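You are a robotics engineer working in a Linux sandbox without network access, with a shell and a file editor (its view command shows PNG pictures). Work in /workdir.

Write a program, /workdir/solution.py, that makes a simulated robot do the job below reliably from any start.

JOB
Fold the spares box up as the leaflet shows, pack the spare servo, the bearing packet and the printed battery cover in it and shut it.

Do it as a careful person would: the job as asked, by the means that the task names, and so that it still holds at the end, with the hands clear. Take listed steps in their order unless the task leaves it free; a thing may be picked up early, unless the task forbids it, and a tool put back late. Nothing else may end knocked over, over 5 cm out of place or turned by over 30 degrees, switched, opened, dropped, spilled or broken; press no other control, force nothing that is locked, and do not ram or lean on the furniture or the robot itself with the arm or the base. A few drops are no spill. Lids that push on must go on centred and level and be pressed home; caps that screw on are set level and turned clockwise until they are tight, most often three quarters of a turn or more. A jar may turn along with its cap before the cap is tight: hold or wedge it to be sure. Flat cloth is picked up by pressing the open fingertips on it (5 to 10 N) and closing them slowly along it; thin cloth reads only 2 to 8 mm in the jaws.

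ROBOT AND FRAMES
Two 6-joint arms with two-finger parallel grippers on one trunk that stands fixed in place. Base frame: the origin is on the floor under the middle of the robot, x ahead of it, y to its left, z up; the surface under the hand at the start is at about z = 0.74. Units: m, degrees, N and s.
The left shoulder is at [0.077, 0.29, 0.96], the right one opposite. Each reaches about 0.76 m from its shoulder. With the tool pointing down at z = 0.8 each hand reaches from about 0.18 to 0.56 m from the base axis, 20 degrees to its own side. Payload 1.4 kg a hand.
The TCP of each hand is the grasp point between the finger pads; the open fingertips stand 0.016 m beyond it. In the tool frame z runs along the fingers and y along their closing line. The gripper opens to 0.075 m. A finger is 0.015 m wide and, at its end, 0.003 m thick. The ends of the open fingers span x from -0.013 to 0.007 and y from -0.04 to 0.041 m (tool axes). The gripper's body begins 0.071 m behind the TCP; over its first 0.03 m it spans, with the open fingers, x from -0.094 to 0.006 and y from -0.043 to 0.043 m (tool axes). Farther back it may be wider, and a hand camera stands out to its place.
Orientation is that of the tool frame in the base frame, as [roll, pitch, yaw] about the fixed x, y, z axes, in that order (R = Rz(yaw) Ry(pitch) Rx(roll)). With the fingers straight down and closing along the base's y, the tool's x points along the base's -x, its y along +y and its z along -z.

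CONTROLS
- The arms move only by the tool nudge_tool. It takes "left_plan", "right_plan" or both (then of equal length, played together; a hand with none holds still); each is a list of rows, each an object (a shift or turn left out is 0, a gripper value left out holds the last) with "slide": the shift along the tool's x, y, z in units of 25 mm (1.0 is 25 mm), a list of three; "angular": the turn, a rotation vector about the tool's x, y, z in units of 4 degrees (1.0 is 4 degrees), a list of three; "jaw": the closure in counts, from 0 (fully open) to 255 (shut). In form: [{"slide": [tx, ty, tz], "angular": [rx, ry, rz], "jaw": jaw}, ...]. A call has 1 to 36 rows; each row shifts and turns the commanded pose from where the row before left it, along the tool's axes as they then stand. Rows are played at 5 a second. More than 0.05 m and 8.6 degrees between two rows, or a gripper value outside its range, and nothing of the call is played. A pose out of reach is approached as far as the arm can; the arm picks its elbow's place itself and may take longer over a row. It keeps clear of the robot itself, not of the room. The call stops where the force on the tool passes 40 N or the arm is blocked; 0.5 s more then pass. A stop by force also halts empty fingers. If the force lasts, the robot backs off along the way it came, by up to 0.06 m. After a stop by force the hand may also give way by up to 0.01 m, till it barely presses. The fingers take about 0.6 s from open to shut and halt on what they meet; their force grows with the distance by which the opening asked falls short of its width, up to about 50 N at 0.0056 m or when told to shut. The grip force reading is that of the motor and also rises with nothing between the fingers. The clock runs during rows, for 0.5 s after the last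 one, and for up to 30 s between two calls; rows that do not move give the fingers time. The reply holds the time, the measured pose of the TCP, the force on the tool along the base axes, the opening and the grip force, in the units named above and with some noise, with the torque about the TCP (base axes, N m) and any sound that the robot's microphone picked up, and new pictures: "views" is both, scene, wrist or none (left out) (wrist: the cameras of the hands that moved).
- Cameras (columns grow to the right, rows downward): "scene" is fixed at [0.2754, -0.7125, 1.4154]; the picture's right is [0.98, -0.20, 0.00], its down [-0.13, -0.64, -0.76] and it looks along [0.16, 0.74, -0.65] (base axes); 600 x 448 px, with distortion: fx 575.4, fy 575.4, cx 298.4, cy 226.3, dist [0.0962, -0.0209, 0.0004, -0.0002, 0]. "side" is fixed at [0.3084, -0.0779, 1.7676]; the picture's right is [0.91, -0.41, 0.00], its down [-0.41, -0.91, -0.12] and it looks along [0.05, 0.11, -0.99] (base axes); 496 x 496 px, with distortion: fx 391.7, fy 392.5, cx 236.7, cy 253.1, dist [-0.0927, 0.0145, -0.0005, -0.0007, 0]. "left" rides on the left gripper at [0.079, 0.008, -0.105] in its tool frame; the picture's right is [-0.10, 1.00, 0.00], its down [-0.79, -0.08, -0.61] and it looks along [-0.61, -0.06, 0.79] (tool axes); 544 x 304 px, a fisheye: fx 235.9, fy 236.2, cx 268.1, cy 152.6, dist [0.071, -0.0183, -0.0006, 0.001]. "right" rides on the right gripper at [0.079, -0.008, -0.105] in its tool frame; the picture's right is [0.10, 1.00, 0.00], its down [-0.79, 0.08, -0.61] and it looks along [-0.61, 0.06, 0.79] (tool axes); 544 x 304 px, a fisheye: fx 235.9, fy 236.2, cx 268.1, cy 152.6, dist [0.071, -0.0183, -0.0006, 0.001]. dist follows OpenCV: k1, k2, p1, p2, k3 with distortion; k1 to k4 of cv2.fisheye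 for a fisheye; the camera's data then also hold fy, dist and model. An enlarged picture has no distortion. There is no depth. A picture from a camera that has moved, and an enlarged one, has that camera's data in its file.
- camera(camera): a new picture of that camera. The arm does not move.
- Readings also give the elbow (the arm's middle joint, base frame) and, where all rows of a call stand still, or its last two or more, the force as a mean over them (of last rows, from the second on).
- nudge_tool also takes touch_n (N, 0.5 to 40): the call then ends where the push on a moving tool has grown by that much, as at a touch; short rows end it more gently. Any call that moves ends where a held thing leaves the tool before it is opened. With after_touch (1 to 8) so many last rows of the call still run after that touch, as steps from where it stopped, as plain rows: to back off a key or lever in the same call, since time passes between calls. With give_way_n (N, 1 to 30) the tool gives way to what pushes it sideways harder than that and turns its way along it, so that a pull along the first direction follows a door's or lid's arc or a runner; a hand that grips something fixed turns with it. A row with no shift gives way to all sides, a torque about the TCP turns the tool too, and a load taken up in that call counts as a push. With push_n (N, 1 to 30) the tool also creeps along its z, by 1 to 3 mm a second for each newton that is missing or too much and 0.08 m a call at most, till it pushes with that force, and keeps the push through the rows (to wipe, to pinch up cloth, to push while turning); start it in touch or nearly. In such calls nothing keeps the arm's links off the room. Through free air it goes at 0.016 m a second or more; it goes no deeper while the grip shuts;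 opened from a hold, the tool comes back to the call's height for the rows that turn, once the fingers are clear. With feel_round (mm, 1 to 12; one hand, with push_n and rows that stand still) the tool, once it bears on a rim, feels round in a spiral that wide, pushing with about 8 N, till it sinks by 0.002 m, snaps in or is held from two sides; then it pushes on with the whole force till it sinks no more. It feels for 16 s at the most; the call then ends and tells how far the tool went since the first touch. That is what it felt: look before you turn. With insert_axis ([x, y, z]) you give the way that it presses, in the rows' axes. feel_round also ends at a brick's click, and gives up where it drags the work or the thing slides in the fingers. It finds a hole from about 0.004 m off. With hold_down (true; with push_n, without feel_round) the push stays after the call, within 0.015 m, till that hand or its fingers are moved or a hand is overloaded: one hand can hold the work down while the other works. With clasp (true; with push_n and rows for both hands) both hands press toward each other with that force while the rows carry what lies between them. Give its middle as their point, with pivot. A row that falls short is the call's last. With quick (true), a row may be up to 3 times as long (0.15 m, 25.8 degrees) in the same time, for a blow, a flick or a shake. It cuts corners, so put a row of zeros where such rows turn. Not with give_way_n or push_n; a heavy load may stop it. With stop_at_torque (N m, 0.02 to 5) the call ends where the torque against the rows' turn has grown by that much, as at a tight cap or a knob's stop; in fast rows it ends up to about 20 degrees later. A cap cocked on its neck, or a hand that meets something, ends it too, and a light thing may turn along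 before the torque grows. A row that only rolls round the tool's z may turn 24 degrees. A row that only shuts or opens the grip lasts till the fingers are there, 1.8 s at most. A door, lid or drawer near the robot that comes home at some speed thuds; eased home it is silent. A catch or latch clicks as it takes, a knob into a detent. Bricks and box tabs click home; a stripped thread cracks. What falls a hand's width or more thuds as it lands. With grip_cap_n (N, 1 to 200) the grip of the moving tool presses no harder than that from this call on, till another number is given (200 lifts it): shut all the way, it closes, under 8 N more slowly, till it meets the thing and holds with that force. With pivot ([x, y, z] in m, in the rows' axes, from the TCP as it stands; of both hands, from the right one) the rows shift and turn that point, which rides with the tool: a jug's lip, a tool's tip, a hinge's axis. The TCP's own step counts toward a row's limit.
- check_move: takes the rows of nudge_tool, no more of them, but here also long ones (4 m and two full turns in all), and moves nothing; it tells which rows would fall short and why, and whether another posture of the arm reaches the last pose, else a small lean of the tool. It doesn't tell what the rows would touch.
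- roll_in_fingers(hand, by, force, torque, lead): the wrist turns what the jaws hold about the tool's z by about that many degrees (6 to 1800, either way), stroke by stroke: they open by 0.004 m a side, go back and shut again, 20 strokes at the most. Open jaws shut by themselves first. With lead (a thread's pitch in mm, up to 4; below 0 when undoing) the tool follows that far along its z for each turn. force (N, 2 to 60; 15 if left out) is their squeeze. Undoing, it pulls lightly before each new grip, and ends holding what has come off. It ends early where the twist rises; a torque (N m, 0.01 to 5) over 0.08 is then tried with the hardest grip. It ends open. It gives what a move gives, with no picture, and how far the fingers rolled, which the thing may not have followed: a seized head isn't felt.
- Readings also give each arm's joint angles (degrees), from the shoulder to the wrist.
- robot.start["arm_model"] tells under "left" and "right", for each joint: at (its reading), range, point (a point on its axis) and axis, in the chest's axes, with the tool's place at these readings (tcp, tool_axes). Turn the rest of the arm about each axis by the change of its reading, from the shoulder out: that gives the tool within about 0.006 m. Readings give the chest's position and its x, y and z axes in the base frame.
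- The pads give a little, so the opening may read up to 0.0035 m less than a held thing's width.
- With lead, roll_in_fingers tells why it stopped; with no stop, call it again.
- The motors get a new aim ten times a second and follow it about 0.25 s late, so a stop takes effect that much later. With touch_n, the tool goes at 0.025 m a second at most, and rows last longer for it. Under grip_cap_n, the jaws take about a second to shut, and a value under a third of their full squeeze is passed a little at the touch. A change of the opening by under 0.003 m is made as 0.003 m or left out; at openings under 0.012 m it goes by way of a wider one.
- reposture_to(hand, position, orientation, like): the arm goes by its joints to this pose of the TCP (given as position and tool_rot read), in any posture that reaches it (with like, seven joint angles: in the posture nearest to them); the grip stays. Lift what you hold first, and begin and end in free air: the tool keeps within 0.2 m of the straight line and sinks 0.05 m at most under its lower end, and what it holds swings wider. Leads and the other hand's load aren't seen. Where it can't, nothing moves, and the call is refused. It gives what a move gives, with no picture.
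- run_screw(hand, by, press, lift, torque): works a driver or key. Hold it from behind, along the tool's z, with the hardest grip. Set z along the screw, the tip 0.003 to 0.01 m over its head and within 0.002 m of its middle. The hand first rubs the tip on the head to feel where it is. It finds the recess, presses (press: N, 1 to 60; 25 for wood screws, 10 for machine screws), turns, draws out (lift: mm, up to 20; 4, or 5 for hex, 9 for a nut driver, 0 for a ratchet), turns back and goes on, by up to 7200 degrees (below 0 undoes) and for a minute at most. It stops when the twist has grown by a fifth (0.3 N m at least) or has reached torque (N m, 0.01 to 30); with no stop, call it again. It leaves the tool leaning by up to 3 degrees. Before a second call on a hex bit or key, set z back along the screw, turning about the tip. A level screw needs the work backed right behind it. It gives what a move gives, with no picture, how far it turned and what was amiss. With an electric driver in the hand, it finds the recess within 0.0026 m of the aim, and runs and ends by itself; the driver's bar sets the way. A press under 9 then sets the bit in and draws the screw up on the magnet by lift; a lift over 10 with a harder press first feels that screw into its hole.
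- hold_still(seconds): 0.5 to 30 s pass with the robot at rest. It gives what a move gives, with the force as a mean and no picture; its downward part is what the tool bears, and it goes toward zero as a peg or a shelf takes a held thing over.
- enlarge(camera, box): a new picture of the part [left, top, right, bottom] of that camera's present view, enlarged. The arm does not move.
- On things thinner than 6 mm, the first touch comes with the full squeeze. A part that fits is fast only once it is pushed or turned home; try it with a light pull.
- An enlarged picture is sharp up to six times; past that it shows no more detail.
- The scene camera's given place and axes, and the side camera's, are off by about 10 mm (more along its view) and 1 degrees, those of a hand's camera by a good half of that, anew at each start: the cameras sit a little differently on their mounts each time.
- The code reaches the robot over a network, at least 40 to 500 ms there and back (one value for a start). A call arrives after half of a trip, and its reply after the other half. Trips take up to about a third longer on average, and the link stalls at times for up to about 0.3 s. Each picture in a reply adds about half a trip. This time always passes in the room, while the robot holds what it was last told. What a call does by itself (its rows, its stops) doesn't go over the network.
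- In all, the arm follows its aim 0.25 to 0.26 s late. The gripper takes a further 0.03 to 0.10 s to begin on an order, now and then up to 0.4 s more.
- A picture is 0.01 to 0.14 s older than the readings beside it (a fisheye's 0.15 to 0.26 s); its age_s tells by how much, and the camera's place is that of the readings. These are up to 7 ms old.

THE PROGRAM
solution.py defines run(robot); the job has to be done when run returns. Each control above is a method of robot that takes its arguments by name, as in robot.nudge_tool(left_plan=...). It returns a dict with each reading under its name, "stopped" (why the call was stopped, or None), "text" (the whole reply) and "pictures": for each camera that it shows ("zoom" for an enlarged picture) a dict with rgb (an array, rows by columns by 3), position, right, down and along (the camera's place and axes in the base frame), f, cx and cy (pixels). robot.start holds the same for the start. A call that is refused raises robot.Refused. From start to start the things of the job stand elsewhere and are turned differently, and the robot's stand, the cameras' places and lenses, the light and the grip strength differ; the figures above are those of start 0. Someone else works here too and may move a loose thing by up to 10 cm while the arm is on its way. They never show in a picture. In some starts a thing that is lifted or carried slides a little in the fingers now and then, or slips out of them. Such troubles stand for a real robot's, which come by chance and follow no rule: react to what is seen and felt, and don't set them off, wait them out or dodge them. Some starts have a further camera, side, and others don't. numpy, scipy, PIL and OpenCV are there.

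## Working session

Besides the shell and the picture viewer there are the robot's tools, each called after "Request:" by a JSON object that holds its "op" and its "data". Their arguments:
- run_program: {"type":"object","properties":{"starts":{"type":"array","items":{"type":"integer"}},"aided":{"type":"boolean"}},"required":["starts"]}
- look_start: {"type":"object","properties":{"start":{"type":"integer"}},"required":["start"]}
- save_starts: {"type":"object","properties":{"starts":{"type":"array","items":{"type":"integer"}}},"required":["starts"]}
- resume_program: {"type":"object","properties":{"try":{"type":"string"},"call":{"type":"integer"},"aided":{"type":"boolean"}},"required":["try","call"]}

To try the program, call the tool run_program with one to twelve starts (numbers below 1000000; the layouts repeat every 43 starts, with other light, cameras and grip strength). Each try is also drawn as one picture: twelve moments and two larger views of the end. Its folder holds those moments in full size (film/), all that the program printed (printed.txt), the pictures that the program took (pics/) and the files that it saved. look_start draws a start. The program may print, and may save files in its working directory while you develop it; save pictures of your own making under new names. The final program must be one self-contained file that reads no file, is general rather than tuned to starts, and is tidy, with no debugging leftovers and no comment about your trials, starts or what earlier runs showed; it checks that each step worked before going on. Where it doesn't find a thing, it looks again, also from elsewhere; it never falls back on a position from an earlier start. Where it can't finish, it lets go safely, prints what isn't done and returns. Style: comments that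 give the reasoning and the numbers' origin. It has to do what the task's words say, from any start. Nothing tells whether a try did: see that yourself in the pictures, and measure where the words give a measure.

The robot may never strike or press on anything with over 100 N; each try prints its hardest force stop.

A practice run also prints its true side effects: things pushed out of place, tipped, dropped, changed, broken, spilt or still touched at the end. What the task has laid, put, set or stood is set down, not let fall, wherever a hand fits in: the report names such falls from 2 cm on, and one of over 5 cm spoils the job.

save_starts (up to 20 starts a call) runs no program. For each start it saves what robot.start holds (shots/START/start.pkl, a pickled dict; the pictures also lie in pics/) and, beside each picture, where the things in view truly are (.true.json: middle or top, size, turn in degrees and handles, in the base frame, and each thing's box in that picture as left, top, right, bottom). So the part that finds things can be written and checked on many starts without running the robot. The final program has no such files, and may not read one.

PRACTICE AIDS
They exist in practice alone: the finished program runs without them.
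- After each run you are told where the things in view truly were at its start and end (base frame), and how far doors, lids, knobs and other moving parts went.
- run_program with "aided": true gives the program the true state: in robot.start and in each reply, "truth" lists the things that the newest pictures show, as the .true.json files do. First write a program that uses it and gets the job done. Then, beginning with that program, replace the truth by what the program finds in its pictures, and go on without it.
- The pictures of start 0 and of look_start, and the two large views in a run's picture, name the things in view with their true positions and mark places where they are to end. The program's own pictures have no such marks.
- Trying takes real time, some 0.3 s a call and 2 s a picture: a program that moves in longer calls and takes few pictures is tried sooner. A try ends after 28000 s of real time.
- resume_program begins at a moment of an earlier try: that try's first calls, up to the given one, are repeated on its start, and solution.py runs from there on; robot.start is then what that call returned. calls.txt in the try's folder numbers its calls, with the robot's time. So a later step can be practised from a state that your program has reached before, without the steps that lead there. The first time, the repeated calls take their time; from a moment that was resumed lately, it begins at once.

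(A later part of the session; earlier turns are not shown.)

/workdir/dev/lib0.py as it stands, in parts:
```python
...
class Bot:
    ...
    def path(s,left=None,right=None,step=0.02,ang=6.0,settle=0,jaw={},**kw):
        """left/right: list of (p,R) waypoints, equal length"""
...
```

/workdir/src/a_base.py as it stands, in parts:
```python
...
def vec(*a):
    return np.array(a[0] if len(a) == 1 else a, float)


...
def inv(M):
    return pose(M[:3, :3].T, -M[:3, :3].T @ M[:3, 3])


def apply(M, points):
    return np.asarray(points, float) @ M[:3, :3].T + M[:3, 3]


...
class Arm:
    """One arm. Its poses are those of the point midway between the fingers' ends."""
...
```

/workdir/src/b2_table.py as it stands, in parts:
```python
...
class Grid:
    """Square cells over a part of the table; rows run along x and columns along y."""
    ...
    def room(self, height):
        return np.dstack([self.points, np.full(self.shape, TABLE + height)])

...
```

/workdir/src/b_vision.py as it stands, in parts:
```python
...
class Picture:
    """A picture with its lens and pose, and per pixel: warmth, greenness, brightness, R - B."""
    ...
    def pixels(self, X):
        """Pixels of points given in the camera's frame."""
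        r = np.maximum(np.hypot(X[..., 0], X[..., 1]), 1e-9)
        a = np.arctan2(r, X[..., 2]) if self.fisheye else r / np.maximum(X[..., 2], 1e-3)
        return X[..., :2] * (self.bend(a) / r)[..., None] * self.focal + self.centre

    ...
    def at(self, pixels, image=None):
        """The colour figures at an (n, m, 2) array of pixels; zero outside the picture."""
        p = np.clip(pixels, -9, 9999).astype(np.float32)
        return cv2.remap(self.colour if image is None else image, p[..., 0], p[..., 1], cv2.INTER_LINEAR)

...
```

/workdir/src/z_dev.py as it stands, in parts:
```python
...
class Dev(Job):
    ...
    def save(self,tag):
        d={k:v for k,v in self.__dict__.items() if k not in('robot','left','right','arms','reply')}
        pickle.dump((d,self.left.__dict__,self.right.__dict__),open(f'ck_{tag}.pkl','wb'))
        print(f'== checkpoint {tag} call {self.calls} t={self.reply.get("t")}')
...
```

Request:
{"op": "run_program", "data": {"starts": [0,1,2,4,5,7,9,11,13,19], "aided": true}}

```text
start 0: the program ran to its end; ended at 54 s after 17 calls; force stops 0; side effects: none; picture: runs/061_start0/film.png
truly, at the start (base frame, m): spares box middle [0.364, -0.033, 0.741], turned -106.0 degrees; spare servo middle [0.254, 0.191, 0.75], turned -93.0 degrees; spares box inside top [0.365, -0.034, 0.742], turned -106.0 degrees; bearing packet middle [0.397, 0.179, 0.749], turned -88.0 degrees; printed battery cover middle [0.354, -0.241, 0.749], turned -85.0 degrees; spares box left front ear middle [0.31, 0.1, 0.741], turned to -0.0 degrees (shut 90.0, open 0.0); spares box left side middle [0.395, 0.075, 0.741], turned to -0.0 degrees (shut 90.0, open 0.0); spares box right side middle [0.332, -0.142, 0.741], turned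 to -0.0 degrees (shut 90.0, open 0.0); spares box right front ear middle [0.247, -0.117, 0.741], turned to -0.0 degrees (shut 90.0, open 0.0); spares box front wall middle [0.278, -0.009, 0.741], turned to -0.0 degrees (shut 90.0, open 0.0); spares box wall top middle [0.25, 0.0, 0.741], turned to -0.0 degrees (shut 90.0, open 0.0); spares box inner wall middle [0.222, 0.008, 0.741], turned to -0.0 degrees (shut 90.0, open 0.0); spares box right back ear middle [0.417, -0.166, 0.741], turned to 0.0 degrees (shut 90.0, open 0.0); spares box left back ear middle [0.48, 0.05, 0.741], turned to 0.0 degrees (shut 90.0, open 0.0); spares box back wall middle [0.449, -0.058, 0.741], turned to -0.0 degrees (shut 90.0, open 0.0); orange plug middle [0.295, -0.312, 0.746], turned -90.0 degrees
truly, at the end (base frame, m): spares box middle [0.364, -0.033, 0.741], turned -106.0 degrees; spare servo middle [0.254, 0.191, 0.75], turned -93.0 degrees; spares box inside top [0.365, -0.034, 0.742], turned -106.0 degrees; bearing packet middle [0.397, 0.179, 0.749], turned -88.0 degrees; printed battery cover middle [0.354, -0.241, 0.749], turned -85.0 degrees; orange plug middle [0.295, -0.312, 0.746], turned -90.0 degrees; red plug middle [0.385, -0.312, 0.746], turned -90.0 degrees; spares box right side middle [0.332, -0.142, 0.741], turned to -0.0 degrees (shut 90.0, open 0.0); white tray middle [0.415, 0.355, 0.758], turned -90.0 degrees; yellow plug middle [0.25, -0.432, 0.746], turned -90.0 degrees; blue plug middle [0.34, -0.432, 0.746], turned -90.0 degrees; spares box right front ear middle [0.247, -0.117, 0.741], turned to -0.0 degrees (shut 90.0, open 0.0); spares box right back ear middle [0.417, -0.166, 0.741], turned to 0.0 degrees (shut 90.0, open 0.0); spares box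 left front ear middle [0.31, 0.1, 0.741], turned to -0.0 degrees (shut 90.0, open 0.0); spares box left side middle [0.395, 0.075, 0.741], turned to -0.0 degrees (shut 90.0, open 0.0); spares box right lid wing middle [0.506, -0.182, 0.741], turned to 0.0 degrees (shut 90.0, open 0.0)
truly, parts that move: spares box left front ear turns from 90 (shut) to 0 (open) degrees: -0 at the start, -0 to -0 on the way, -0 at the end; spares box left side turns from 90 (shut) to 0 (open) degrees: -0 at the start, -0 to -0 on the way, -0 at the end; spares box right side turns from 90 (shut) to 0 (open) degrees: -0 at the start, -0 to -0 on the way, -0 at the end; spares box right front ear turns from 90 (shut) to 0 (open) degrees: -0 at the start, -0 to -0 on the way, -0 at the end; spares box front wall turns from 90 (shut) to 0 (open) degrees: -0 at the start, -0 to -0 on the way, -0 at the end; spares box wall top turns from 90 (shut) to 0 (open) degrees: -0 at the start, -0 to -0 on the way, -0 at the end; spares box inner wall turns from 90 (shut) to 0 (open) degrees: -0 at the start, -0 to -0 on the way, -0 at the end; spares box right back ear turns from 90 (shut) to 0 (open) degrees: 0 at the start, 0 to 0 on the way, 0 at the end

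start 1: the program ran to its end; ended at 47 s after 17 calls; force stops 0; side effects: none; picture: runs/061_start1/film.png
truly, at the start (base frame, m): spares box middle [0.391, 0.093, 0.741], turned -90.0 degrees; spare servo middle [0.327, 0.283, 0.75], turned -10.0 degrees; spares box inside top [0.392, 0.093, 0.742], turned -90.0 degrees; bearing packet middle [0.438, 0.278, 0.749], turned 166.0 degrees; printed battery cover middle [0.293, -0.112, 0.749], turned -59.0 degrees; spares box right front ear middle [0.303, -0.02, 0.741], turned to -0.0 degrees (shut 90.0, open 0.0); spares box right side middle [0.392, -0.02, 0.741], turned to -0.0 degrees (shut 90.0, open 0.0); spares box wall top middle [0.273, 0.092, 0.741], turned to -0.0 degrees (shut 90.0, open 0.0); spares box inner wall middle [0.244, 0.092, 0.741], turned to -0.0 degrees (shut 90.0, open 0.0); spares box front wall middle [0.302, 0.092, 0.741], turned to -0.0 degrees (shut 90.0, open 0.0); orange plug middle [0.295, -0.212, 0.746], turned -90.0 degrees; red plug middle [0.385, -0.212, 0.746], turned -90.0 degrees; spares box left front ear middle [0.301, 0.205, 0.741], turned to -0.0 degrees (shut 90.0, open 0.0); spares box right back ear middle [0.481, -0.019, 0.741], turned to 0.0 degrees (shut 90.0, open 0.0); spares box left side middle [0.39, 0.206, 0.741], turned to -0.0 degrees (shut 90.0, open 0.0); spares box back wall middle [0.48, 0.094, 0.741], turned to -0.0 degrees (shut 90.0, open 0.0)
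truly, at the end (base frame, m): spares box middle [0.391, 0.093, 0.741], turned -90.0 degrees; spare servo middle [0.327, 0.283, 0.75], turned -10.0 degrees; spares box inside top [0.392, 0.093, 0.742], turned -90.0 degrees; bearing packet middle [0.438, 0.278, 0.749], turned 166.0 degrees; printed battery cover middle [0.293, -0.112, 0.749], turned -59.0 degrees; orange plug middle [0.295, -0.212, 0.746], turned -90.0 degrees; yellow plug middle [0.25, -0.332, 0.746], turned -90.0 degrees; blue plug middle [0.34, -0.332, 0.746], turned -90.0 degrees; spares box left front ear middle [0.301, 0.205, 0.741], turned to -0.0 degrees (shut 90.0, open 0.0); red plug middle [0.385, -0.212, 0.746], turned -90.0 degrees; spares box left side middle [0.39, 0.206, 0.741], turned to -0.0 degrees (shut 90.0, open 0.0); spares box front wall middle [0.302, 0.092, 0.741], turned to -0.0 degrees (shut 90.0, open 0.0); spares box wall top middle [0.273, 0.092, 0.741], turned to -0.0 degrees (shut 90.0, open 0.0); spares box inner wall middle [0.244, 0.092, 0.741], turned to -0.0 degrees (shut 90.0, open 0.0); spares box left back ear middle [0.479, 0.207, 0.741], turned to 0.0 degrees (shut 90.0, open 0.0); white tray middle [0.415, 0.455, 0.758], turned -90.0 degrees
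truly, parts that move: spares box right front ear turns from 90 (shut) to 0 (open) degrees: -0 at the start, -0 to -0 on the way, -0 at the end; spares box right side turns from 90 (shut) to 0 (open) degrees: -0 at the start, -0 to -0 on the way, -0 at the end; spares box wall top turns from 90 (shut) to 0 (open) degrees: -0 at the start, -0 to -0 on the way, -0 at the end; spares box inner wall turns from 90 (shut) to 0 (open) degrees: -0 at the start, -0 to -0 on the way, -0 at the end; spares box front wall turns from 90 (shut) to 0 (open) degrees: -0 at the start, -0 to -0 on the way, -0 at the end; spares box left front ear turns from 90 (shut) to 0 (open) degrees: -0 at the start, -0 to -0 on the way, -0 at the end; spares box right back ear turns from 90 (shut) to 0 (open) degrees: 0 at the start, 0 to 0 on the way, 0 at the end; spares box left side turns from 90 (shut) to 0 (open) degrees: -0 at the start, -0 to -0 on the way, -0 at the end

start 2: the program ran to its end; ended at 48 s after 17 calls; force stops 0; side effects: none; picture: runs/061_start2/film.png
truly, at the start (base frame, m): spares box middle [0.308, 0.034, 0.741], turned -97.0 degrees; spare servo middle [0.231, 0.191, 0.752], turned -51.0 degrees; spares box inside top [0.309, 0.034, 0.742], turned -97.0 degrees; bearing packet middle [0.33, 0.208, 0.749], turned -26.0 degrees; printed battery cover middle [0.316, -0.186, 0.749], turned -123.0 degrees; spares box right side middle [0.295, -0.078, 0.741], turned to 0.0 degrees (shut 90.0, open 0.0); spares box left side middle [0.321, 0.147, 0.741], turned to -0.0 degrees (shut 90.0, open 0.0); spares box right back ear middle [0.383, -0.088, 0.741], turned to -0.0 degrees (shut 90.0, open 0.0); spares box left back ear middle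 [0.409, 0.136, 0.741], turned to 0.0 degrees (shut 90.0, open 0.0); spares box right front ear middle [0.206, -0.067, 0.741], turned to 0.0 degrees (shut 90.0, open 0.0); spares box left front ear middle [0.233, 0.157, 0.741], turned to -0.0 degrees (shut 90.0, open 0.0); spares box back wall middle [0.397, 0.024, 0.741], turned to -0.0 degrees (shut 90.0, open 0.0); spares box right lid wing middle [0.473, -0.088, 0.741], turned to 0.0 degrees (shut 90.0, open 0.0); white tray middle [0.365, 0.355, 0.758], turned -90.0 degrees; spares box front wall middle [0.219, 0.045, 0.741], turned to -0.0 degrees (shut 90.0, open 0.0); spares box left lid wing middle [0.497, 0.116, 0.741], turned to -0.0 degrees (shut 90.0, open 0.0)
truly, at the end (base frame, m): spares box middle [0.308, 0.034, 0.741], turned -97.0 degrees; spare servo middle [0.231, 0.191, 0.752], turned -51.0 degrees; spares box inside top [0.309, 0.034, 0.742], turned -97.0 degrees; bearing packet middle [0.33, 0.208, 0.749], turned -26.0 degrees; printed battery cover middle [0.316, -0.186, 0.749], turned -123.0 degrees; orange plug middle [0.245, -0.312, 0.746], turned -90.0 degrees; red plug middle [0.335, -0.312, 0.746], turned -90.0 degrees; white tray middle [0.365, 0.355, 0.758], turned -90.0 degrees; spares box left side middle [0.321, 0.147, 0.741], turned to -0.0 degrees (shut 90.0, open 0.0); spares box left front ear middle [0.233, 0.157, 0.741], turned to -0.0 degrees (shut 90.0, open 0.0); blue plug middle [0.29, -0.432, 0.746], turned -90.0 degrees; yellow plug middle [0.2, -0.432, 0.746], turned -90.0 degrees; spares box left back ear middle [0.409, 0.136, 0.741], turned to 0.0 degrees (shut 90.0, open 0.0); spares box right side middle [0.295, -0.078, 0.741], turned to 0.0 degrees (shut 90.0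, open 0.0); spares box right back ear middle [0.383, -0.088, 0.741], turned to -0.0 degrees (shut 90.0, open 0.0); spares box right front ear middle [0.206, -0.067, 0.741], turned to 0.0 degrees (shut 90.0, open 0.0)
truly, parts that move: spares box right side turns from 90 (shut) to 0 (open) degrees: 0 at the start, 0 to 0 on the way, 0 at the end; spares box left side turns from 90 (shut) to 0 (open) degrees: -0 at the start, -0 to -0 on the way, -0 at the end; spares box right back ear turns from 90 (shut) to 0 (open) degrees: -0 at the start, -0 to -0 on the way, -0 at the end; spares box left back ear turns from 90 (shut) to 0 (open) degrees: 0 at the start, 0 to 0 on the way, 0 at the end; spares box right front ear turns from 90 (shut) to 0 (open) degrees: 0 at the start, 0 to 0 on the way, 0 at the end; spares box left front ear turns from 90 (shut) to 0 (open) degrees: -0 at the start, -0 to -0 on the way, -0 at the end; spares box back wall turns from 90 (shut) to 0 (open) degrees: -0 at the start, -0 to -0 on the way, -0 at the end; spares box right lid wing turns from 90 (shut) to 0 (open) degrees: 0 at the start, 0 to 0 on the way, 0 at the end

start 4: the program ran to its end; ended at 46 s after 17 calls; force stops 0; side effects: none; picture: runs/061_start4/film.png
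truly, at the start (base frame, m): spares box middle [0.331, -0.039, 0.741], turned -102.0 degrees; spare servo middle [0.287, 0.201, 0.75], turned -77.0 degrees; spares box inside top [0.332, -0.039, 0.742], turned -102.0 degrees; bearing packet middle [0.386, 0.155, 0.749], turned -130.0 degrees; printed battery cover middle [0.284, -0.198, 0.75], turned -170.0 degrees; spares box left front ear middle [0.267, 0.09, 0.741], turned to -0.0 degrees (shut 90.0, open 0.0); spares box left side middle [0.354, 0.072, 0.741], turned to -0.0 degrees (shut 90.0, open 0.0); spares box right side middle [0.307, -0.15, 0.741], turned to -0.0 degrees (shut 90.0, open 0.0); spares box right front ear middle [0.22, -0.131, 0.741], turned to 0.0 degrees (shut 90.0, open 0.0); spares box right back ear middle [0.394, -0.167, 0.741], turned to 0.0 degrees (shut 90.0, open 0.0); spares box left back ear middle [0.44, 0.053, 0.741], turned to 0.0 degrees (shut 90.0, open 0.0); spares box front wall middle [0.243, -0.021, 0.741], turned to -0.0 degrees (shut 90.0, open 0.0); spares box wall top middle [0.215, -0.014, 0.741], turned to 0.0 degrees (shut 90.0, open 0.0); spares box back wall middle [0.418, -0.057, 0.741], turned to 0.0 degrees (shut 90.0, open 0.0); spares box inner wall middle [0.186, -0.008, 0.741], turned to 0.0 degrees (shut 90.0, open 0.0); red plug middle [0.335, -0.312, 0.746], turned -90.0 degrees
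truly, at the end (base frame, m): spares box middle [0.331, -0.039, 0.741], turned -102.0 degrees; spare servo middle [0.287, 0.201, 0.75], turned -77.0 degrees; spares box inside top [0.332, -0.039, 0.742], turned -102.0 degrees; bearing packet middle [0.386, 0.155, 0.749], turned -130.0 degrees; printed battery cover middle [0.284, -0.198, 0.75], turned -170.0 degrees; red plug middle [0.335, -0.312, 0.746], turned -90.0 degrees; orange plug middle [0.245, -0.312, 0.746], turned -90.0 degrees; white tray middle [0.365, 0.355, 0.758], turned -90.0 degrees; spares box right side middle [0.307, -0.15, 0.741], turned to -0.0 degrees (shut 90.0, open 0.0); spares box right back ear middle [0.394, -0.167, 0.741], turned to 0.0 degrees (shut 90.0, open 0.0); blue plug middle [0.29, -0.432, 0.746], turned -90.0 degrees; spares box right front ear middle [0.22, -0.131, 0.741], turned to 0.0 degrees (shut 90.0, open 0.0); yellow plug middle [0.2, -0.432, 0.746], turned -90.0 degrees; spares box left front ear middle [0.267, 0.09, 0.741], turned to -0.0 degrees (shut 90.0, open 0.0); spares box left side middle [0.354, 0.072, 0.741], turned to -0.0 degrees (shut 90.0, open 0.0); spares box right lid wing middle [0.484, -0.176, 0.741], turned to 0.0 degrees (shut 90.0, open 0.0)
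truly, parts that move: spares box left front ear turns from 90 (shut) to 0 (open) degrees: -0 at the start, -0 to -0 on the way, -0 at the end; spares box left side turns from 90 (shut) to 0 (open) degrees: -0 at the start, -0 to -0 on the way, -0 at the end; spares box right side turns from 90 (shut) to 0 (open) degrees: -0 at the start, -0 to -0 on the way, -0 at the end; spares box right front ear turns from 90 (shut) to 0 (open) degrees: 0 at the start, 0 to 0 on the way, 0 at the end; spares box right back ear turns from 90 (shut) to 0 (open) degrees: 0 at the start, 0 to 0 on the way, 0 at the end; spares box left back ear turns from 90 (shut) to 0 (open) degrees: 0 at the start, 0 to 0 on the way, 0 at the end; spares box front wall turns from 90 (shut) to 0 (open) degrees: -0 at the start, -0 to -0 on the way, -0 at the end; spares box wall top turns from 90 (shut) to 0 (open) degrees: 0 at the start, 0 to 0 on the way, 0 at the end

start 5: the program ran to its end; ended at 55 s after 17 calls; force stops 0; side effects: none; picture: runs/061_start5/film.png
truly, at the start (base frame, m): spares box middle [0.477, -0.084, 0.741], turned -96.0 degrees; spare servo middle [0.356, 0.074, 0.75], turned -107.0 degrees; spares box inside top [0.478, -0.085, 0.742], turned -96.0 degrees; bearing packet middle [0.542, 0.099, 0.749], turned -104.0 degrees; printed battery cover middle [0.466, -0.293, 0.749], turned -123.0 degrees; spares box left front ear middle [0.401, 0.037, 0.741], turned to -0.0 degrees (shut 90.0, open 0.0); spares box inner wall middle [0.33, -0.068, 0.741], turned to -0.0 degrees (shut 90.0, open 0.0); spares box wall top middle [0.359, -0.071, 0.741], turned to -0.0 degrees (shut 90.0, open 0.0); spares box left side middle [0.49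, 0.028, 0.741], turned to -0.0 degrees (shut 90.0, open 0.0); spares box right front ear middle [0.376, -0.187, 0.741], turned to -0.0 degrees (shut 90.0, open 0.0); spares box front wall middle [0.388, -0.075, 0.741], turned to -0.0 degrees (shut 90.0, open 0.0); spares box right side middle [0.465, -0.197, 0.741], turned to -0.0 degrees (shut 90.0, open 0.0); white tray middle [0.515, 0.255, 0.758], turned -90.0 degrees; spares box left back ear middle [0.577, 0.018, 0.741], turned to 0.0 degrees (shut 90.0, open 0.0); spares box right back ear middle [0.553, -0.206, 0.741], turned to 0.0 degrees (shut 90.0, open 0.0); spares box back wall middle [0.566, -0.094, 0.741], turned to -0.0 degrees (shut 90.0, open 0.0)
truly, at the end (base frame, m): spares box middle [0.477, -0.084, 0.741], turned -96.0 degrees; spare servo middle [0.356, 0.074, 0.75], turned -107.0 degrees; spares box inside top [0.478, -0.085, 0.742], turned -96.0 degrees; bearing packet middle [0.542, 0.099, 0.749], turned -104.0 degrees; printed battery cover middle [0.466, -0.293, 0.749], turned -123.0 degrees; spares box right front ear middle [0.376, -0.187, 0.741], turned to -0.0 degrees (shut 90.0, open 0.0); orange plug middle [0.395, -0.412, 0.746], turned -90.0 degrees; spares box right side middle [0.465, -0.197, 0.741], turned to -0.0 degrees (shut 90.0, open 0.0); spares box inner wall middle [0.33, -0.068, 0.741], turned to -0.0 degrees (shut 90.0, open 0.0); spares box wall top middle [0.359, -0.071, 0.741], turned to -0.0 degrees (shut 90.0, open 0.0); spares box front wall middle [0.388, -0.075, 0.741], turned to -0.0 degrees (shut 90.0, open 0.0); white tray middle [0.515, 0.255, 0.758], turned -90.0 degrees; black strap reel middle [0.45, 0.45, 0.755], turned -90.0 degrees; red plug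 middle [0.485, -0.412, 0.746], turned -90.0 degrees; spares box left front ear middle [0.401, 0.037, 0.741], turned to -0.0 degrees (shut 90.0, open 0.0); yellow plug middle [0.35, -0.532, 0.746], turned -90.0 degrees
truly, parts that move: spares box left front ear turns from 90 (shut) to 0 (open) degrees: -0 at the start, -0 to -0 on the way, -0 at the end; spares box inner wall turns from 90 (shut) to 0 (open) degrees: -0 at the start, -0 to -0 on the way, -0 at the end; spares box wall top turns from 90 (shut) to 0 (open) degrees: -0 at the start, -0 to -0 on the way, -0 at the end; spares box left side turns from 90 (shut) to 0 (open) degrees: -0 at the start, -0 to -0 on the way, -0 at the end; spares box right front ear turns from 90 (shut) to 0 (open) degrees: -0 at the start, -0 to -0 on the way, -0 at the end; spares box front wall turns from 90 (shut) to 0 (open) degrees: -0 at the start, -0 to -0 on the way, -0 at the end; spares box right side turns from 90 (shut) to 0 (open) degrees: -0 at the start, -0 to -0 on the way, -0 at the end; spares box left back ear turns from 90 (shut) to 0 (open) degrees: 0 at the start, 0 to 0 on the way, 0 at the end

start 7: the program ran to its end; ended at 52 s after 17 calls; force stops 0; side effects: none; picture: runs/061_start7/film.png
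truly, at the start (base frame, m): spares box middle [0.383, 0.081, 0.741], turned -87.0 degrees; spare servo middle [0.199, 0.134, 0.751], turned 96.0 degrees; spares box inside top [0.384, 0.081, 0.742], turned -87.0 degrees; bearing packet middle [0.326, 0.212, 0.751], turned 7.0 degrees; printed battery cover middle [0.272, -0.228, 0.749], turned -99.0 degrees; spares box right front ear middle [0.299, -0.035, 0.741], turned to -0.0 degrees (shut 90.0, open 0.0); spares box right side middle [0.388, -0.032, 0.741], turned to -0.0 degrees (shut 90.0, open 0.0); spares box left front ear middle [0.289, 0.19, 0.741], turned to 0.0 degrees (shut 90.0, open 0.0); spares box wall top middle [0.264, 0.076, 0.741], turned to -0.0 degrees (shut 90.0, open 0.0); spares box front wall middle [0.294, 0.077, 0.741], turned to 0.0 degrees (shut 90.0, open 0.0); spares box inner wall middle [0.235, 0.075, 0.741], turned to -0.0 degrees (shut 90.0, open 0.0); spares box left side middle [0.378, 0.194, 0.741], turned to -0.0 degrees (shut 90.0, open 0.0); white tray middle [0.365, 0.355, 0.758], turned -90.0 degrees; spares box left back ear middle [0.466, 0.198, 0.741], turned to 0.0 degrees (shut 90.0, open 0.0); spares box right back ear middle [0.476, -0.027, 0.741], turned to -0.0 degrees (shut 90.0, open 0.0); spares box back wall middle [0.472, 0.085, 0.741], turned to -0.0 degrees (shut 90.0, open 0.0)
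truly, at the end (base frame, m): spares box middle [0.383, 0.081, 0.741], turned -87.0 degrees; spare servo middle [0.199, 0.134, 0.751], turned 96.0 degrees; spares box inside top [0.384, 0.081, 0.742], turned -87.0 degrees; bearing packet middle [0.326, 0.212, 0.751], turned 7.0 degrees; printed battery cover middle [0.272, -0.228, 0.749], turned -99.0 degrees; orange plug middle [0.245, -0.312, 0.746], turned -90.0 degrees; red plug middle [0.335, -0.312, 0.746], turned -90.0 degrees; spares box left front ear middle [0.289, 0.19, 0.741], turned to 0.0 degrees (shut 90.0, open 0.0); white tray middle [0.365, 0.355, 0.758], turned -90.0 degrees; spares box left side middle [0.378, 0.194, 0.741], turned to -0.0 degrees (shut 90.0, open 0.0); blue plug middle [0.29, -0.432, 0.746], turned -90.0 degrees; yellow plug middle [0.2, -0.432, 0.746], turned -90.0 degrees; spares box left back ear middle [0.466, 0.198, 0.741], turned to 0.0 degrees (shut 90.0, open 0.0); spares box front wall middle [0.294, 0.077, 0.741], turned to 0.0 degrees (shut 90.0, open 0.0); spares box wall top middle [0.264, 0.076, 0.741], turned to -0.0 degrees (shut 90.0, open 0.0); spares box inner wall middle [0.235, 0.075, 0.741], turned to -0.0 degrees (shut 90.0, open 0.0)
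truly, parts that move: spares box right front ear turns from 90 (shut) to 0 (open) degrees: -0 at the start, -0 to -0 on the way, -0 at the end; spares box right side turns from 90 (shut) to 0 (open) degrees: -0 at the start, -0 to -0 on the way, -0 at the end; spares box left front ear turns from 90 (shut) to 0 (open) degrees: 0 at the start, 0 to 0 on the way, 0 at the end; spares box wall top turns from 90 (shut) to 0 (open) degrees: -0 at the start, -0 to -0 on the way, -0 at the end; spares box front wall turns from 90 (shut) to 0 (open) degrees: 0 at the start, 0 to 0 on the way, 0 at the end; spares box inner wall turns from 90 (shut) to 0 (open) degrees: -0 at the start, -0 to -0 on the way, -0 at the end; spares box left side turns from 90 (shut) to 0 (open) degrees: -0 at the start, -0 to -0 on the way, -0 at the end; spares box left back ear turns from 90 (shut) to 0 (open) degrees: 0 at the start, 0 to 0 on the way, 0 at the end

start 9: the program ran to its end; ended at 53 s after 17 calls; force stops 0; side effects: none; picture: runs/061_start9/film.png
truly, at the start (base frame, m): spares box middle [0.466, 0.041, 0.741], turned -115.0 degrees; spare servo middle [0.406, 0.229, 0.751], turned -3.0 degrees; spares box inside top [0.467, 0.041, 0.742], turned -115.0 degrees; bearing packet middle [0.695, 0.123, 0.749], turned -173.0 degrees; printed battery cover middle [0.487, -0.18, 0.749], turned 62.0 degrees; spares box right front ear middle [0.338, -0.023, 0.741], turned to -0.0 degrees (shut 90.0, open 0.0); spares box right side middle [0.418, -0.061, 0.741], turned to -0.0 degrees (shut 90.0, open 0.0); spares box left front ear middle [0.433, 0.181, 0.741], turned to -0.0 degrees (shut 90.0, open 0.0); spares box inner wall middle [0.332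, 0.104, 0.741], turned to -0.0 degrees (shut 90.0, open 0.0); spares box front wall middle [0.385, 0.079, 0.741], turned to -0.0 degrees (shut 90.0, open 0.0); spares box wall top middle [0.359, 0.091, 0.741], turned to -0.0 degrees (shut 90.0, open 0.0); spares box right back ear middle [0.499, -0.098, 0.741], turned to 0.0 degrees (shut 90.0, open 0.0); orange plug middle [0.395, -0.262, 0.746], turned -90.0 degrees; spares box left side middle [0.514, 0.144, 0.741], turned to -0.0 degrees (shut 90.0, open 0.0); spares box back wall middle [0.547, 0.004, 0.741], turned to -0.0 degrees (shut 90.0, open 0.0); red plug middle [0.485, -0.262, 0.746], turned -90.0 degrees
truly, at the end (base frame, m): spares box middle [0.466, 0.041, 0.741], turned -115.0 degrees; spare servo middle [0.406, 0.229, 0.751], turned -3.0 degrees; spares box inside top [0.467, 0.041, 0.742], turned -115.0 degrees; bearing packet middle [0.695, 0.123, 0.749], turned -173.0 degrees; printed battery cover middle [0.487, -0.18, 0.749], turned 62.0 degrees; orange plug middle [0.395, -0.262, 0.746], turned -90.0 degrees; yellow plug middle [0.35, -0.382, 0.746], turned -90.0 degrees; spares box left front ear middle [0.433, 0.181, 0.741], turned to -0.0 degrees (shut 90.0, open 0.0); spares box inner wall middle [0.332, 0.104, 0.741], turned to -0.0 degrees (shut 90.0, open 0.0); blue plug middle [0.44, -0.382, 0.746], turned -90.0 degrees; red plug middle [0.485, -0.262, 0.746], turned -90.0 degrees; spares box wall top middle [0.359, 0.091, 0.741], turned to -0.0 degrees (shut 90.0, open 0.0); spares box front wall middle [0.385, 0.079, 0.741], turned to -0.0 degrees (shut 90.0, open 0.0); spares box right side middle [0.418, -0.061, 0.741], turned to -0.0 degrees (shut 90.0, open 0.0); spares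 box right front ear middle [0.338, -0.023, 0.741], turned to -0.0 degrees (shut 90.0, open 0.0); white tray middle [0.515, 0.405, 0.758], turned -90.0 degrees
truly, parts that move: spares box right front ear turns from 90 (shut) to 0 (open) degrees: -0 at the start, -0 to -0 on the way, -0 at the end; spares box right side turns from 90 (shut) to 0 (open) degrees: -0 at the start, -0 to -0 on the way, -0 at the end; spares box left front ear turns from 90 (shut) to 0 (open) degrees: -0 at the start, -0 to -0 on the way, -0 at the end; spares box inner wall turns from 90 (shut) to 0 (open) degrees: -0 at the start, -0 to -0 on the way, -0 at the end; spares box front wall turns from 90 (shut) to 0 (open) degrees: -0 at the start, -0 to -0 on the way, -0 at the end; spares box wall top turns from 90 (shut) to 0 (open) degrees: -0 at the start, -0 to -0 on the way, -0 at the end; spares box right back ear turns from 90 (shut) to 0 (open) degrees: 0 at the start, 0 to 0 on the way, 0 at the end; spares box left side turns from 90 (shut) to 0 (open) degrees: -0 at the start, -0 to -0 on the way, -0 at the end

start 11: the program ran to its end; ended at 54 s after 17 calls; force stops 0; side effects: none; picture: runs/061_start11/film.png
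truly, at the start (base frame, m): spares box middle [0.369, 0.061, 0.741], turned -61.0 degrees; spare servo middle [0.316, 0.241, 0.75], turned -44.0 degrees; spares box inside top [0.37, 0.061, 0.742], turned -61.0 degrees; bearing packet middle [0.58, 0.241, 0.751], turned 49.0 degrees; printed battery cover middle [0.475, -0.143, 0.749], turned -144.0 degrees; spares box inner wall middle [0.24, -0.01, 0.741], turned to -0.0 degrees (shut 90.0, open 0.0); spares box wall top middle [0.265, 0.004, 0.741], turned to -0.0 degrees (shut 90.0, open 0.0); spares box right front ear middle [0.345, -0.081, 0.741], turned to -0.0 degrees (shut 90.0, open 0.0); spares box front wall middle [0.291, 0.018, 0.741], turned to -0.0 degrees (shut 90.0, open 0.0); spares box right side middle [0.423, -0.038, 0.741], turned to -0.0 degrees (shut 90.0, open 0.0); spares box left side middle [0.315, 0.16, 0.741], turned to 0.0 degrees (shut 90.0, open 0.0); spares box left back ear middle [0.393, 0.202, 0.741], turned to 0.0 degrees (shut 90.0, open 0.0); orange plug middle [0.345, -0.262, 0.746], turned -90.0 degrees; spares box left front ear middle [0.237, 0.117, 0.741], turned to -0.0 degrees (shut 90.0, open 0.0); spares box left lid wing middle [0.476, 0.236, 0.741], turned to 0.0 degrees (shut 90.0, open 0.0); red plug middle [0.435, -0.262, 0.746], turned -90.0 degrees
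truly, at the end (base frame, m): spares box middle [0.369, 0.061, 0.741], turned -61.0 degrees; spare servo middle [0.316, 0.241, 0.75], turned -44.0 degrees; spares box inside top [0.37, 0.061, 0.742], turned -61.0 degrees; bearing packet middle [0.58, 0.241, 0.751], turned 49.0 degrees; printed battery cover middle [0.475, -0.143, 0.749], turned -144.0 degrees; orange plug middle [0.345, -0.262, 0.746], turned -90.0 degrees; yellow plug middle [0.3, -0.382, 0.746], turned -90.0 degrees; spares box left side middle [0.315, 0.16, 0.741], turned to 0.0 degrees (shut 90.0, open 0.0); spares box left back ear middle [0.393, 0.202, 0.741], turned to 0.0 degrees (shut 90.0, open 0.0); red plug middle [0.435, -0.262, 0.746], turned -90.0 degrees; blue plug middle [0.39, -0.382, 0.746], turned -90.0 degrees; spares box left front ear middle [0.237, 0.117, 0.741], turned to -0.0 degrees (shut 90.0, open 0.0); spares box left lid wing middle [0.476, 0.236, 0.741], turned to 0.0 degrees (shut 90.0, open 0.0); spares box right front ear middle [0.345, -0.081, 0.741], turned to -0.0 degrees (shut 90.0, open 0.0); white tray middle [0.465, 0.405, 0.758], turned -90.0 degrees; spares box back wall middle [0.447, 0.104, 0.741], turned to -0.0 degrees (shut 90.0, open 0.0)
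truly, parts that move: spares box inner wall turns from 90 (shut) to 0 (open) degrees: -0 at the start, -0 to -0 on the way, -0 at the end; spares box wall top turns from 90 (shut) to 0 (open) degrees: -0 at the start, -0 to -0 on the way, -0 at the end; spares box right front ear turns from 90 (shut) to 0 (open) degrees: -0 at the start, -0 to -0 on the way, -0 at the end; spares box front wall turns from 90 (shut) to 0 (open) degrees: -0 at the start, -0 to -0 on the way, -0 at the end; spares box right side turns from 90 (shut) to 0 (open) degrees: -0 at the start, -0 to -0 on the way, -0 at the end; spares box left side turns from 90 (shut) to 0 (open) degrees: 0 at the start, 0 to 0 on the way, 0 at the end; spares box left back ear turns from 90 (shut) to 0 (open) degrees: 0 at the start, 0 to 0 on the way, 0 at the end; spares box left front ear turns from 90 (shut) to 0 (open) degrees: -0 at the start, -0 to -0 on the way, -0 at the end

start 13: the program ran to its end; ended at 54 s after 17 calls; force stops 0; side effects: none; picture: runs/061_start13/film.png
truly, at the start (base frame, m): spares box middle [0.373, -0.063, 0.741], turned -122.0 degrees; spare servo middle [0.27, 0.148, 0.75], turned 41.0 degrees; spares box inside top [0.374, -0.063, 0.742], turned -122.0 degrees; bearing packet middle [0.512, 0.093, 0.749], turned -178.0 degrees; printed battery cover middle [0.311, -0.278, 0.749], turned 148.0 degrees; spares box left front ear middle [0.357, 0.08, 0.741], turned to -0.0 degrees (shut 90.0, open 0.0); spares box right back ear middle [0.388, -0.205, 0.741], turned to 0.0 degrees (shut 90.0, open 0.0); spares box right side middle [0.313, -0.159, 0.741], turned to -0.0 degrees (shut 90.0, open 0.0); spares box wall top middle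 [0.272, 0.0, 0.741], turned to -0.0 degrees (shut 90.0, open 0.0); spares box front wall middle [0.297, -0.015, 0.741], turned to -0.0 degrees (shut 90.0, open 0.0); spares box inner wall middle [0.247, 0.015, 0.741], turned to -0.0 degrees (shut 90.0, open 0.0); spares box left side middle [0.432, 0.034, 0.741], turned to -0.0 degrees (shut 90.0, open 0.0); spares box right lid wing middle [0.47, -0.244, 0.741], turned to 0.0 degrees (shut 90.0, open 0.0); spares box back wall middle [0.448, -0.11, 0.741], turned to -0.0 degrees (shut 90.0, open 0.0); red plug middle [0.385, -0.362, 0.746], turned -90.0 degrees; orange plug middle [0.295, -0.362, 0.746], turned -90.0 degrees
truly, at the end (base frame, m): spares box middle [0.373, -0.063, 0.741], turned -122.0 degrees; spare servo middle [0.27, 0.148, 0.75], turned 41.0 degrees; spares box inside top [0.374, -0.063, 0.742], turned -122.0 degrees; bearing packet middle [0.512, 0.093, 0.749], turned -178.0 degrees; printed battery cover middle [0.311, -0.278, 0.749], turned 148.0 degrees; orange plug middle [0.295, -0.362, 0.746], turned -90.0 degrees; spares box right side middle [0.313, -0.159, 0.741], turned to -0.0 degrees (shut 90.0, open 0.0); spares box right back ear middle [0.388, -0.205, 0.741], turned to 0.0 degrees (shut 90.0, open 0.0); white tray middle [0.415, 0.305, 0.758], turned -90.0 degrees; red plug middle [0.385, -0.362, 0.746], turned -90.0 degrees; spares box right front ear middle [0.238, -0.111, 0.741], turned to -0.0 degrees (shut 90.0, open 0.0); spares box right lid wing middle [0.47, -0.244, 0.741], turned to 0.0 degrees (shut 90.0, open 0.0); spares box left front ear middle [0.357, 0.08, 0.741], turned to -0.0 degrees (shut 90.0, open 0.0); yellow plug middle [0.25, -0.482, 0.746], turned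 -90.0 degrees; blue plug middle [0.34, -0.482, 0.746], turned -90.0 degrees; spares box back wall middle [0.448, -0.11, 0.741], turned to -0.0 degrees (shut 90.0, open 0.0)
truly, parts that move: spares box left front ear turns from 90 (shut) to 0 (open) degrees: -0 at the start, -0 to -0 on the way, -0 at the end; spares box right back ear turns from 90 (shut) to 0 (open) degrees: 0 at the start, 0 to 0 on the way, 0 at the end; spares box right side turns from 90 (shut) to 0 (open) degrees: -0 at the start, -0 to -0 on the way, -0 at the end; spares box wall top turns from 90 (shut) to 0 (open) degrees: -0 at the start, -0 to -0 on the way, -0 at the end; spares box front wall turns from 90 (shut) to 0 (open) degrees: -0 at the start, -0 to -0 on the way, -0 at the end; spares box inner wall turns from 90 (shut) to 0 (open) degrees: -0 at the start, -0 to -0 on the way, -0 at the end; spares box left side turns from 90 (shut) to 0 (open) degrees: -0 at the start, -0 to -0 on the way, -0 at the end; spares box right lid wing turns from 90 (shut) to 0 (open) degrees: 0 at the start, 0 to 0 on the way, 0 at the end

start 19: the program ran to its end; ended at 50 s after 17 calls; force stops 0; side effects: none; picture: runs/061_start19/film.png
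truly, at the start (base frame, m): spares box middle [0.408, -0.087, 0.741], turned -66.0 degrees; spare servo middle [0.241, 0.122, 0.75], turned 26.0 degrees; spares box inside top [0.409, -0.086, 0.742], turned -66.0 degrees; bearing packet middle [0.507, 0.135, 0.749], turned 111.0 degrees; printed battery cover middle [0.393, -0.267, 0.75], turned 41.0 degrees; spares box front wall middle [0.327, -0.124, 0.741], turned to -0.0 degrees (shut 90.0, open 0.0); spares box wall top middle [0.3, -0.136, 0.741], turned to 0.0 degrees (shut 90.0, open 0.0); spares box right front ear middle [0.374, -0.226, 0.741], turned to -0.0 degrees (shut 90.0, open 0.0); spares box inner wall middle [0.274, -0.148, 0.741], turned to 0.0 degrees (shut 90.0, open 0.0); spares box right side middle [0.455, -0.19, 0.741], turned to -0.0 degrees (shut 90.0, open 0.0); spares box left front ear middle [0.281, -0.021, 0.741], turned to -0.0 degrees (shut 90.0, open 0.0); spares box left side middle [0.362, 0.016, 0.741], turned to -0.0 degrees (shut 90.0, open 0.0); spares box back wall middle [0.49, -0.05, 0.741], turned to -0.0 degrees (shut 90.0, open 0.0); spares box right back ear middle [0.536, -0.153, 0.741], turned to 0.0 degrees (shut 90.0, open 0.0); red plug middle [0.385, -0.362, 0.746], turned -90.0 degrees; spares box left back ear middle [0.442, 0.053, 0.741], turned to 0.0 degrees (shut 90.0, open 0.0)
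truly, at the end (base frame, m): spares box middle [0.408, -0.087, 0.741], turned -66.0 degrees; spare servo middle [0.241, 0.122, 0.75], turned 26.0 degrees; spares box inside top [0.409, -0.086, 0.742], turned -66.0 degrees; bearing packet middle [0.507, 0.135, 0.749], turned 111.0 degrees; printed battery cover middle [0.393, -0.267, 0.75], turned 41.0 degrees; orange plug middle [0.295, -0.362, 0.746], turned -90.0 degrees; spares box right front ear middle [0.374, -0.226, 0.741], turned to -0.0 degrees (shut 90.0, open 0.0); white tray middle [0.415, 0.305, 0.758], turned -90.0 degrees; red plug middle [0.385, -0.362, 0.746], turned -90.0 degrees; spares box inner wall middle [0.274, -0.148, 0.741], turned to 0.0 degrees (shut 90.0, open 0.0); spares box wall top middle [0.3, -0.136, 0.741], turned to 0.0 degrees (shut 90.0, open 0.0); spares box front wall middle [0.327, -0.124, 0.741], turned to -0.0 degrees (shut 90.0, open 0.0); spares box right side middle [0.455, -0.19, 0.741], turned to -0.0 degrees (shut 90.0, open 0.0); yellow plug middle [0.25, -0.482, 0.746], turned -90.0 degrees; blue plug middle [0.34, -0.482, 0.746], turned -90.0 degrees; black strap reel middle [0.35, 0.5, 0.755], turned -90.0 degrees
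truly, parts that move: spares box front wall turns from 90 (shut) to 0 (open) degrees: -0 at the start, -0 to -0 on the way, -0 at the end; spares box wall top turns from 90 (shut) to 0 (open) degrees: 0 at the start, 0 to 0 on the way, 0 at the end; spares box right front ear turns from 90 (shut) to 0 (open) degrees: -0 at the start, -0 to -0 on the way, -0 at the end; spares box inner wall turns from 90 (shut) to 0 (open) degrees: 0 at the start, 0 to 0 on the way, 0 at the end; spares box right side turns from 90 (shut) to 0 (open) degrees: -0 at the start, -0 to -0 on the way, -0 at the end; spares box left front ear turns from 90 (shut) to 0 (open) degrees: -0 at the start, -0 to -0 on the way, -0 at the end; spares box left side turns from 90 (shut) to 0 (open) degrees: -0 at the start, -0 to -0 on the way, -0 at the end; spares box back wall turns from 90 (shut) to 0 (open) degrees: -0 at the start, -0 to -0 on the way, -0 at the end
```

```bash
cd /workdir; ./lg 200 | grep -v "^\[(" | paste - - - - | cut -c1-220
```

```text
# runs/061_start0	 3 blank 0.68 | dbox[10 13 1.9]	 17 cal 1.00 89s | dbox[-6.1 -8.6 -1.2]	== checkpoint cal call 17 t=53.5
# runs/061_start1	 3 blank 0.74 | dbox[-11 -5 -1.7]	 17 cal 1.00 88s | dbox[15.8 -7 -1.4]	== checkpoint cal call 17 t=46.5
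# runs/061_start11	 3 blank 0.73 | dbox[-5 -5 2.8]	 17 cal 1.00 92s | dbox[ 3.7 1 -0.3]	== checkpoint cal call 17 t=53.4
# runs/061_start13	 3 blank 0.77 | dbox[ 3 -1 -2]	 17 cal 0.89 89s | dbox[2.2 1.8 0.6]	== checkpoint cal call 17 t=53.5
# runs/061_start19	 3 blank 0.63 | dbox[14 23 -1.9]	 17 cal 0.89 72s | dbox[-3.4 -0.6 -0.6]	== checkpoint cal call 17 t=49.6
# runs/061_start2	 3 blank 0.63 | dbox[10 -8 1]	 17 cal 1.00 74s | dbox[-2.9 -3.2 -1.5]	== checkpoint cal call 17 t=48.3
# runs/061_start4	 3 blank 0.76 | dbox[ 1 -1 -2]	 17 cal 1.00 84s | dbox[2.9 6.3 1.8]	== checkpoint cal call 17 t=46.5
# runs/061_start5	 3 blank 0.56 | dbox[27 -2 -0.2]	 17 cal 0.94 94s | dbox[ 4.7 -10.7 -1.5]	== checkpoint cal call 17 t=54.8
# runs/061_start7	 3 blank 0.72 | dbox[ -3 -13 -1.1]	 17 cal 0.94 91s | dbox[-2.4 6.7 1.4]	== checkpoint cal call 17 t=51.9
# runs/061_start9	 3 blank 0.80 | dbox[8 3 1.1]	 17 cal 1.00 89s | dbox[-1.3 4.8 0.4]	== checkpoint cal call 17 t=52.8
```

```bash
cd /workdir
cat > dev/dumps.py <<'E'
from dry import *
from PIL import Image
NAME={'front wall':'front','wall top':'top','inner wall':'inner','back wall':'back','left lid wing':'left wing','right lid wing':'right wing','lid flap':'flap'}
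def load(run):
    shots,ad=pickle.load(open(f'/workdir/runs/{run}/dump.pkl','rb')); arms={}
    for d in ad: a=Arm.__new__(Arm); a.__dict__.update(d); a.trace=[]; arms[a.name]=a
    P=[]
    for s in shots:
        a=arms[s['arm']]; a.q,a.reading,a.width=s['q'],s['reading'],s['width']; p=Picture(s['data'],a); p.s=s
        p.true={NAME.get(n[11:],n[11:]):t['now'] for n,t in s['truth'].items() if n.startswith('spares box ') and 'now' in t}
        P.append(p)
    return P,arms
def ck(run,tag): return pickle.load(open(f'/workdir/runs/{run}/ck_{tag}.pkl','rb'))[0]
def sheet(ims,cols,path='/tmp/a.png'):
    ims=list(ims)+[np.zeros_like(ims[0])]*(-len(ims)%cols)
    Image.fromarray(np.vstack([np.hstack(ims[i:i+cols]) for i in range(0,len(ims),cols)]).astype(np.uint8)).save(path)
E
cat > /tmp/t2.py <<'E'
import sys; sys.path.insert(0,'/workdir/dev')
from dumps import *
ims=[]
for s in (5,7):
    P,arms=load(f'061_start{s}'); g=Grid((430,0),vec(300,480),2.5)
    for p in (P[0],P[2],P[4]):
        im=p.at(p.pixels(apply(inv(p.pose),g.room(0))),p.rgb); ims.append(im[::-1,::-1])
    for p in (P[1],P[3],P[5]):
        im=p.at(p.pixels(apply(inv(p.pose),g.room(0))),p.rgb); ims.append(im[::-1,::-1])
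sheet(ims,3)
E
python3 /tmp/t2.py
```

```text
(no output)
```

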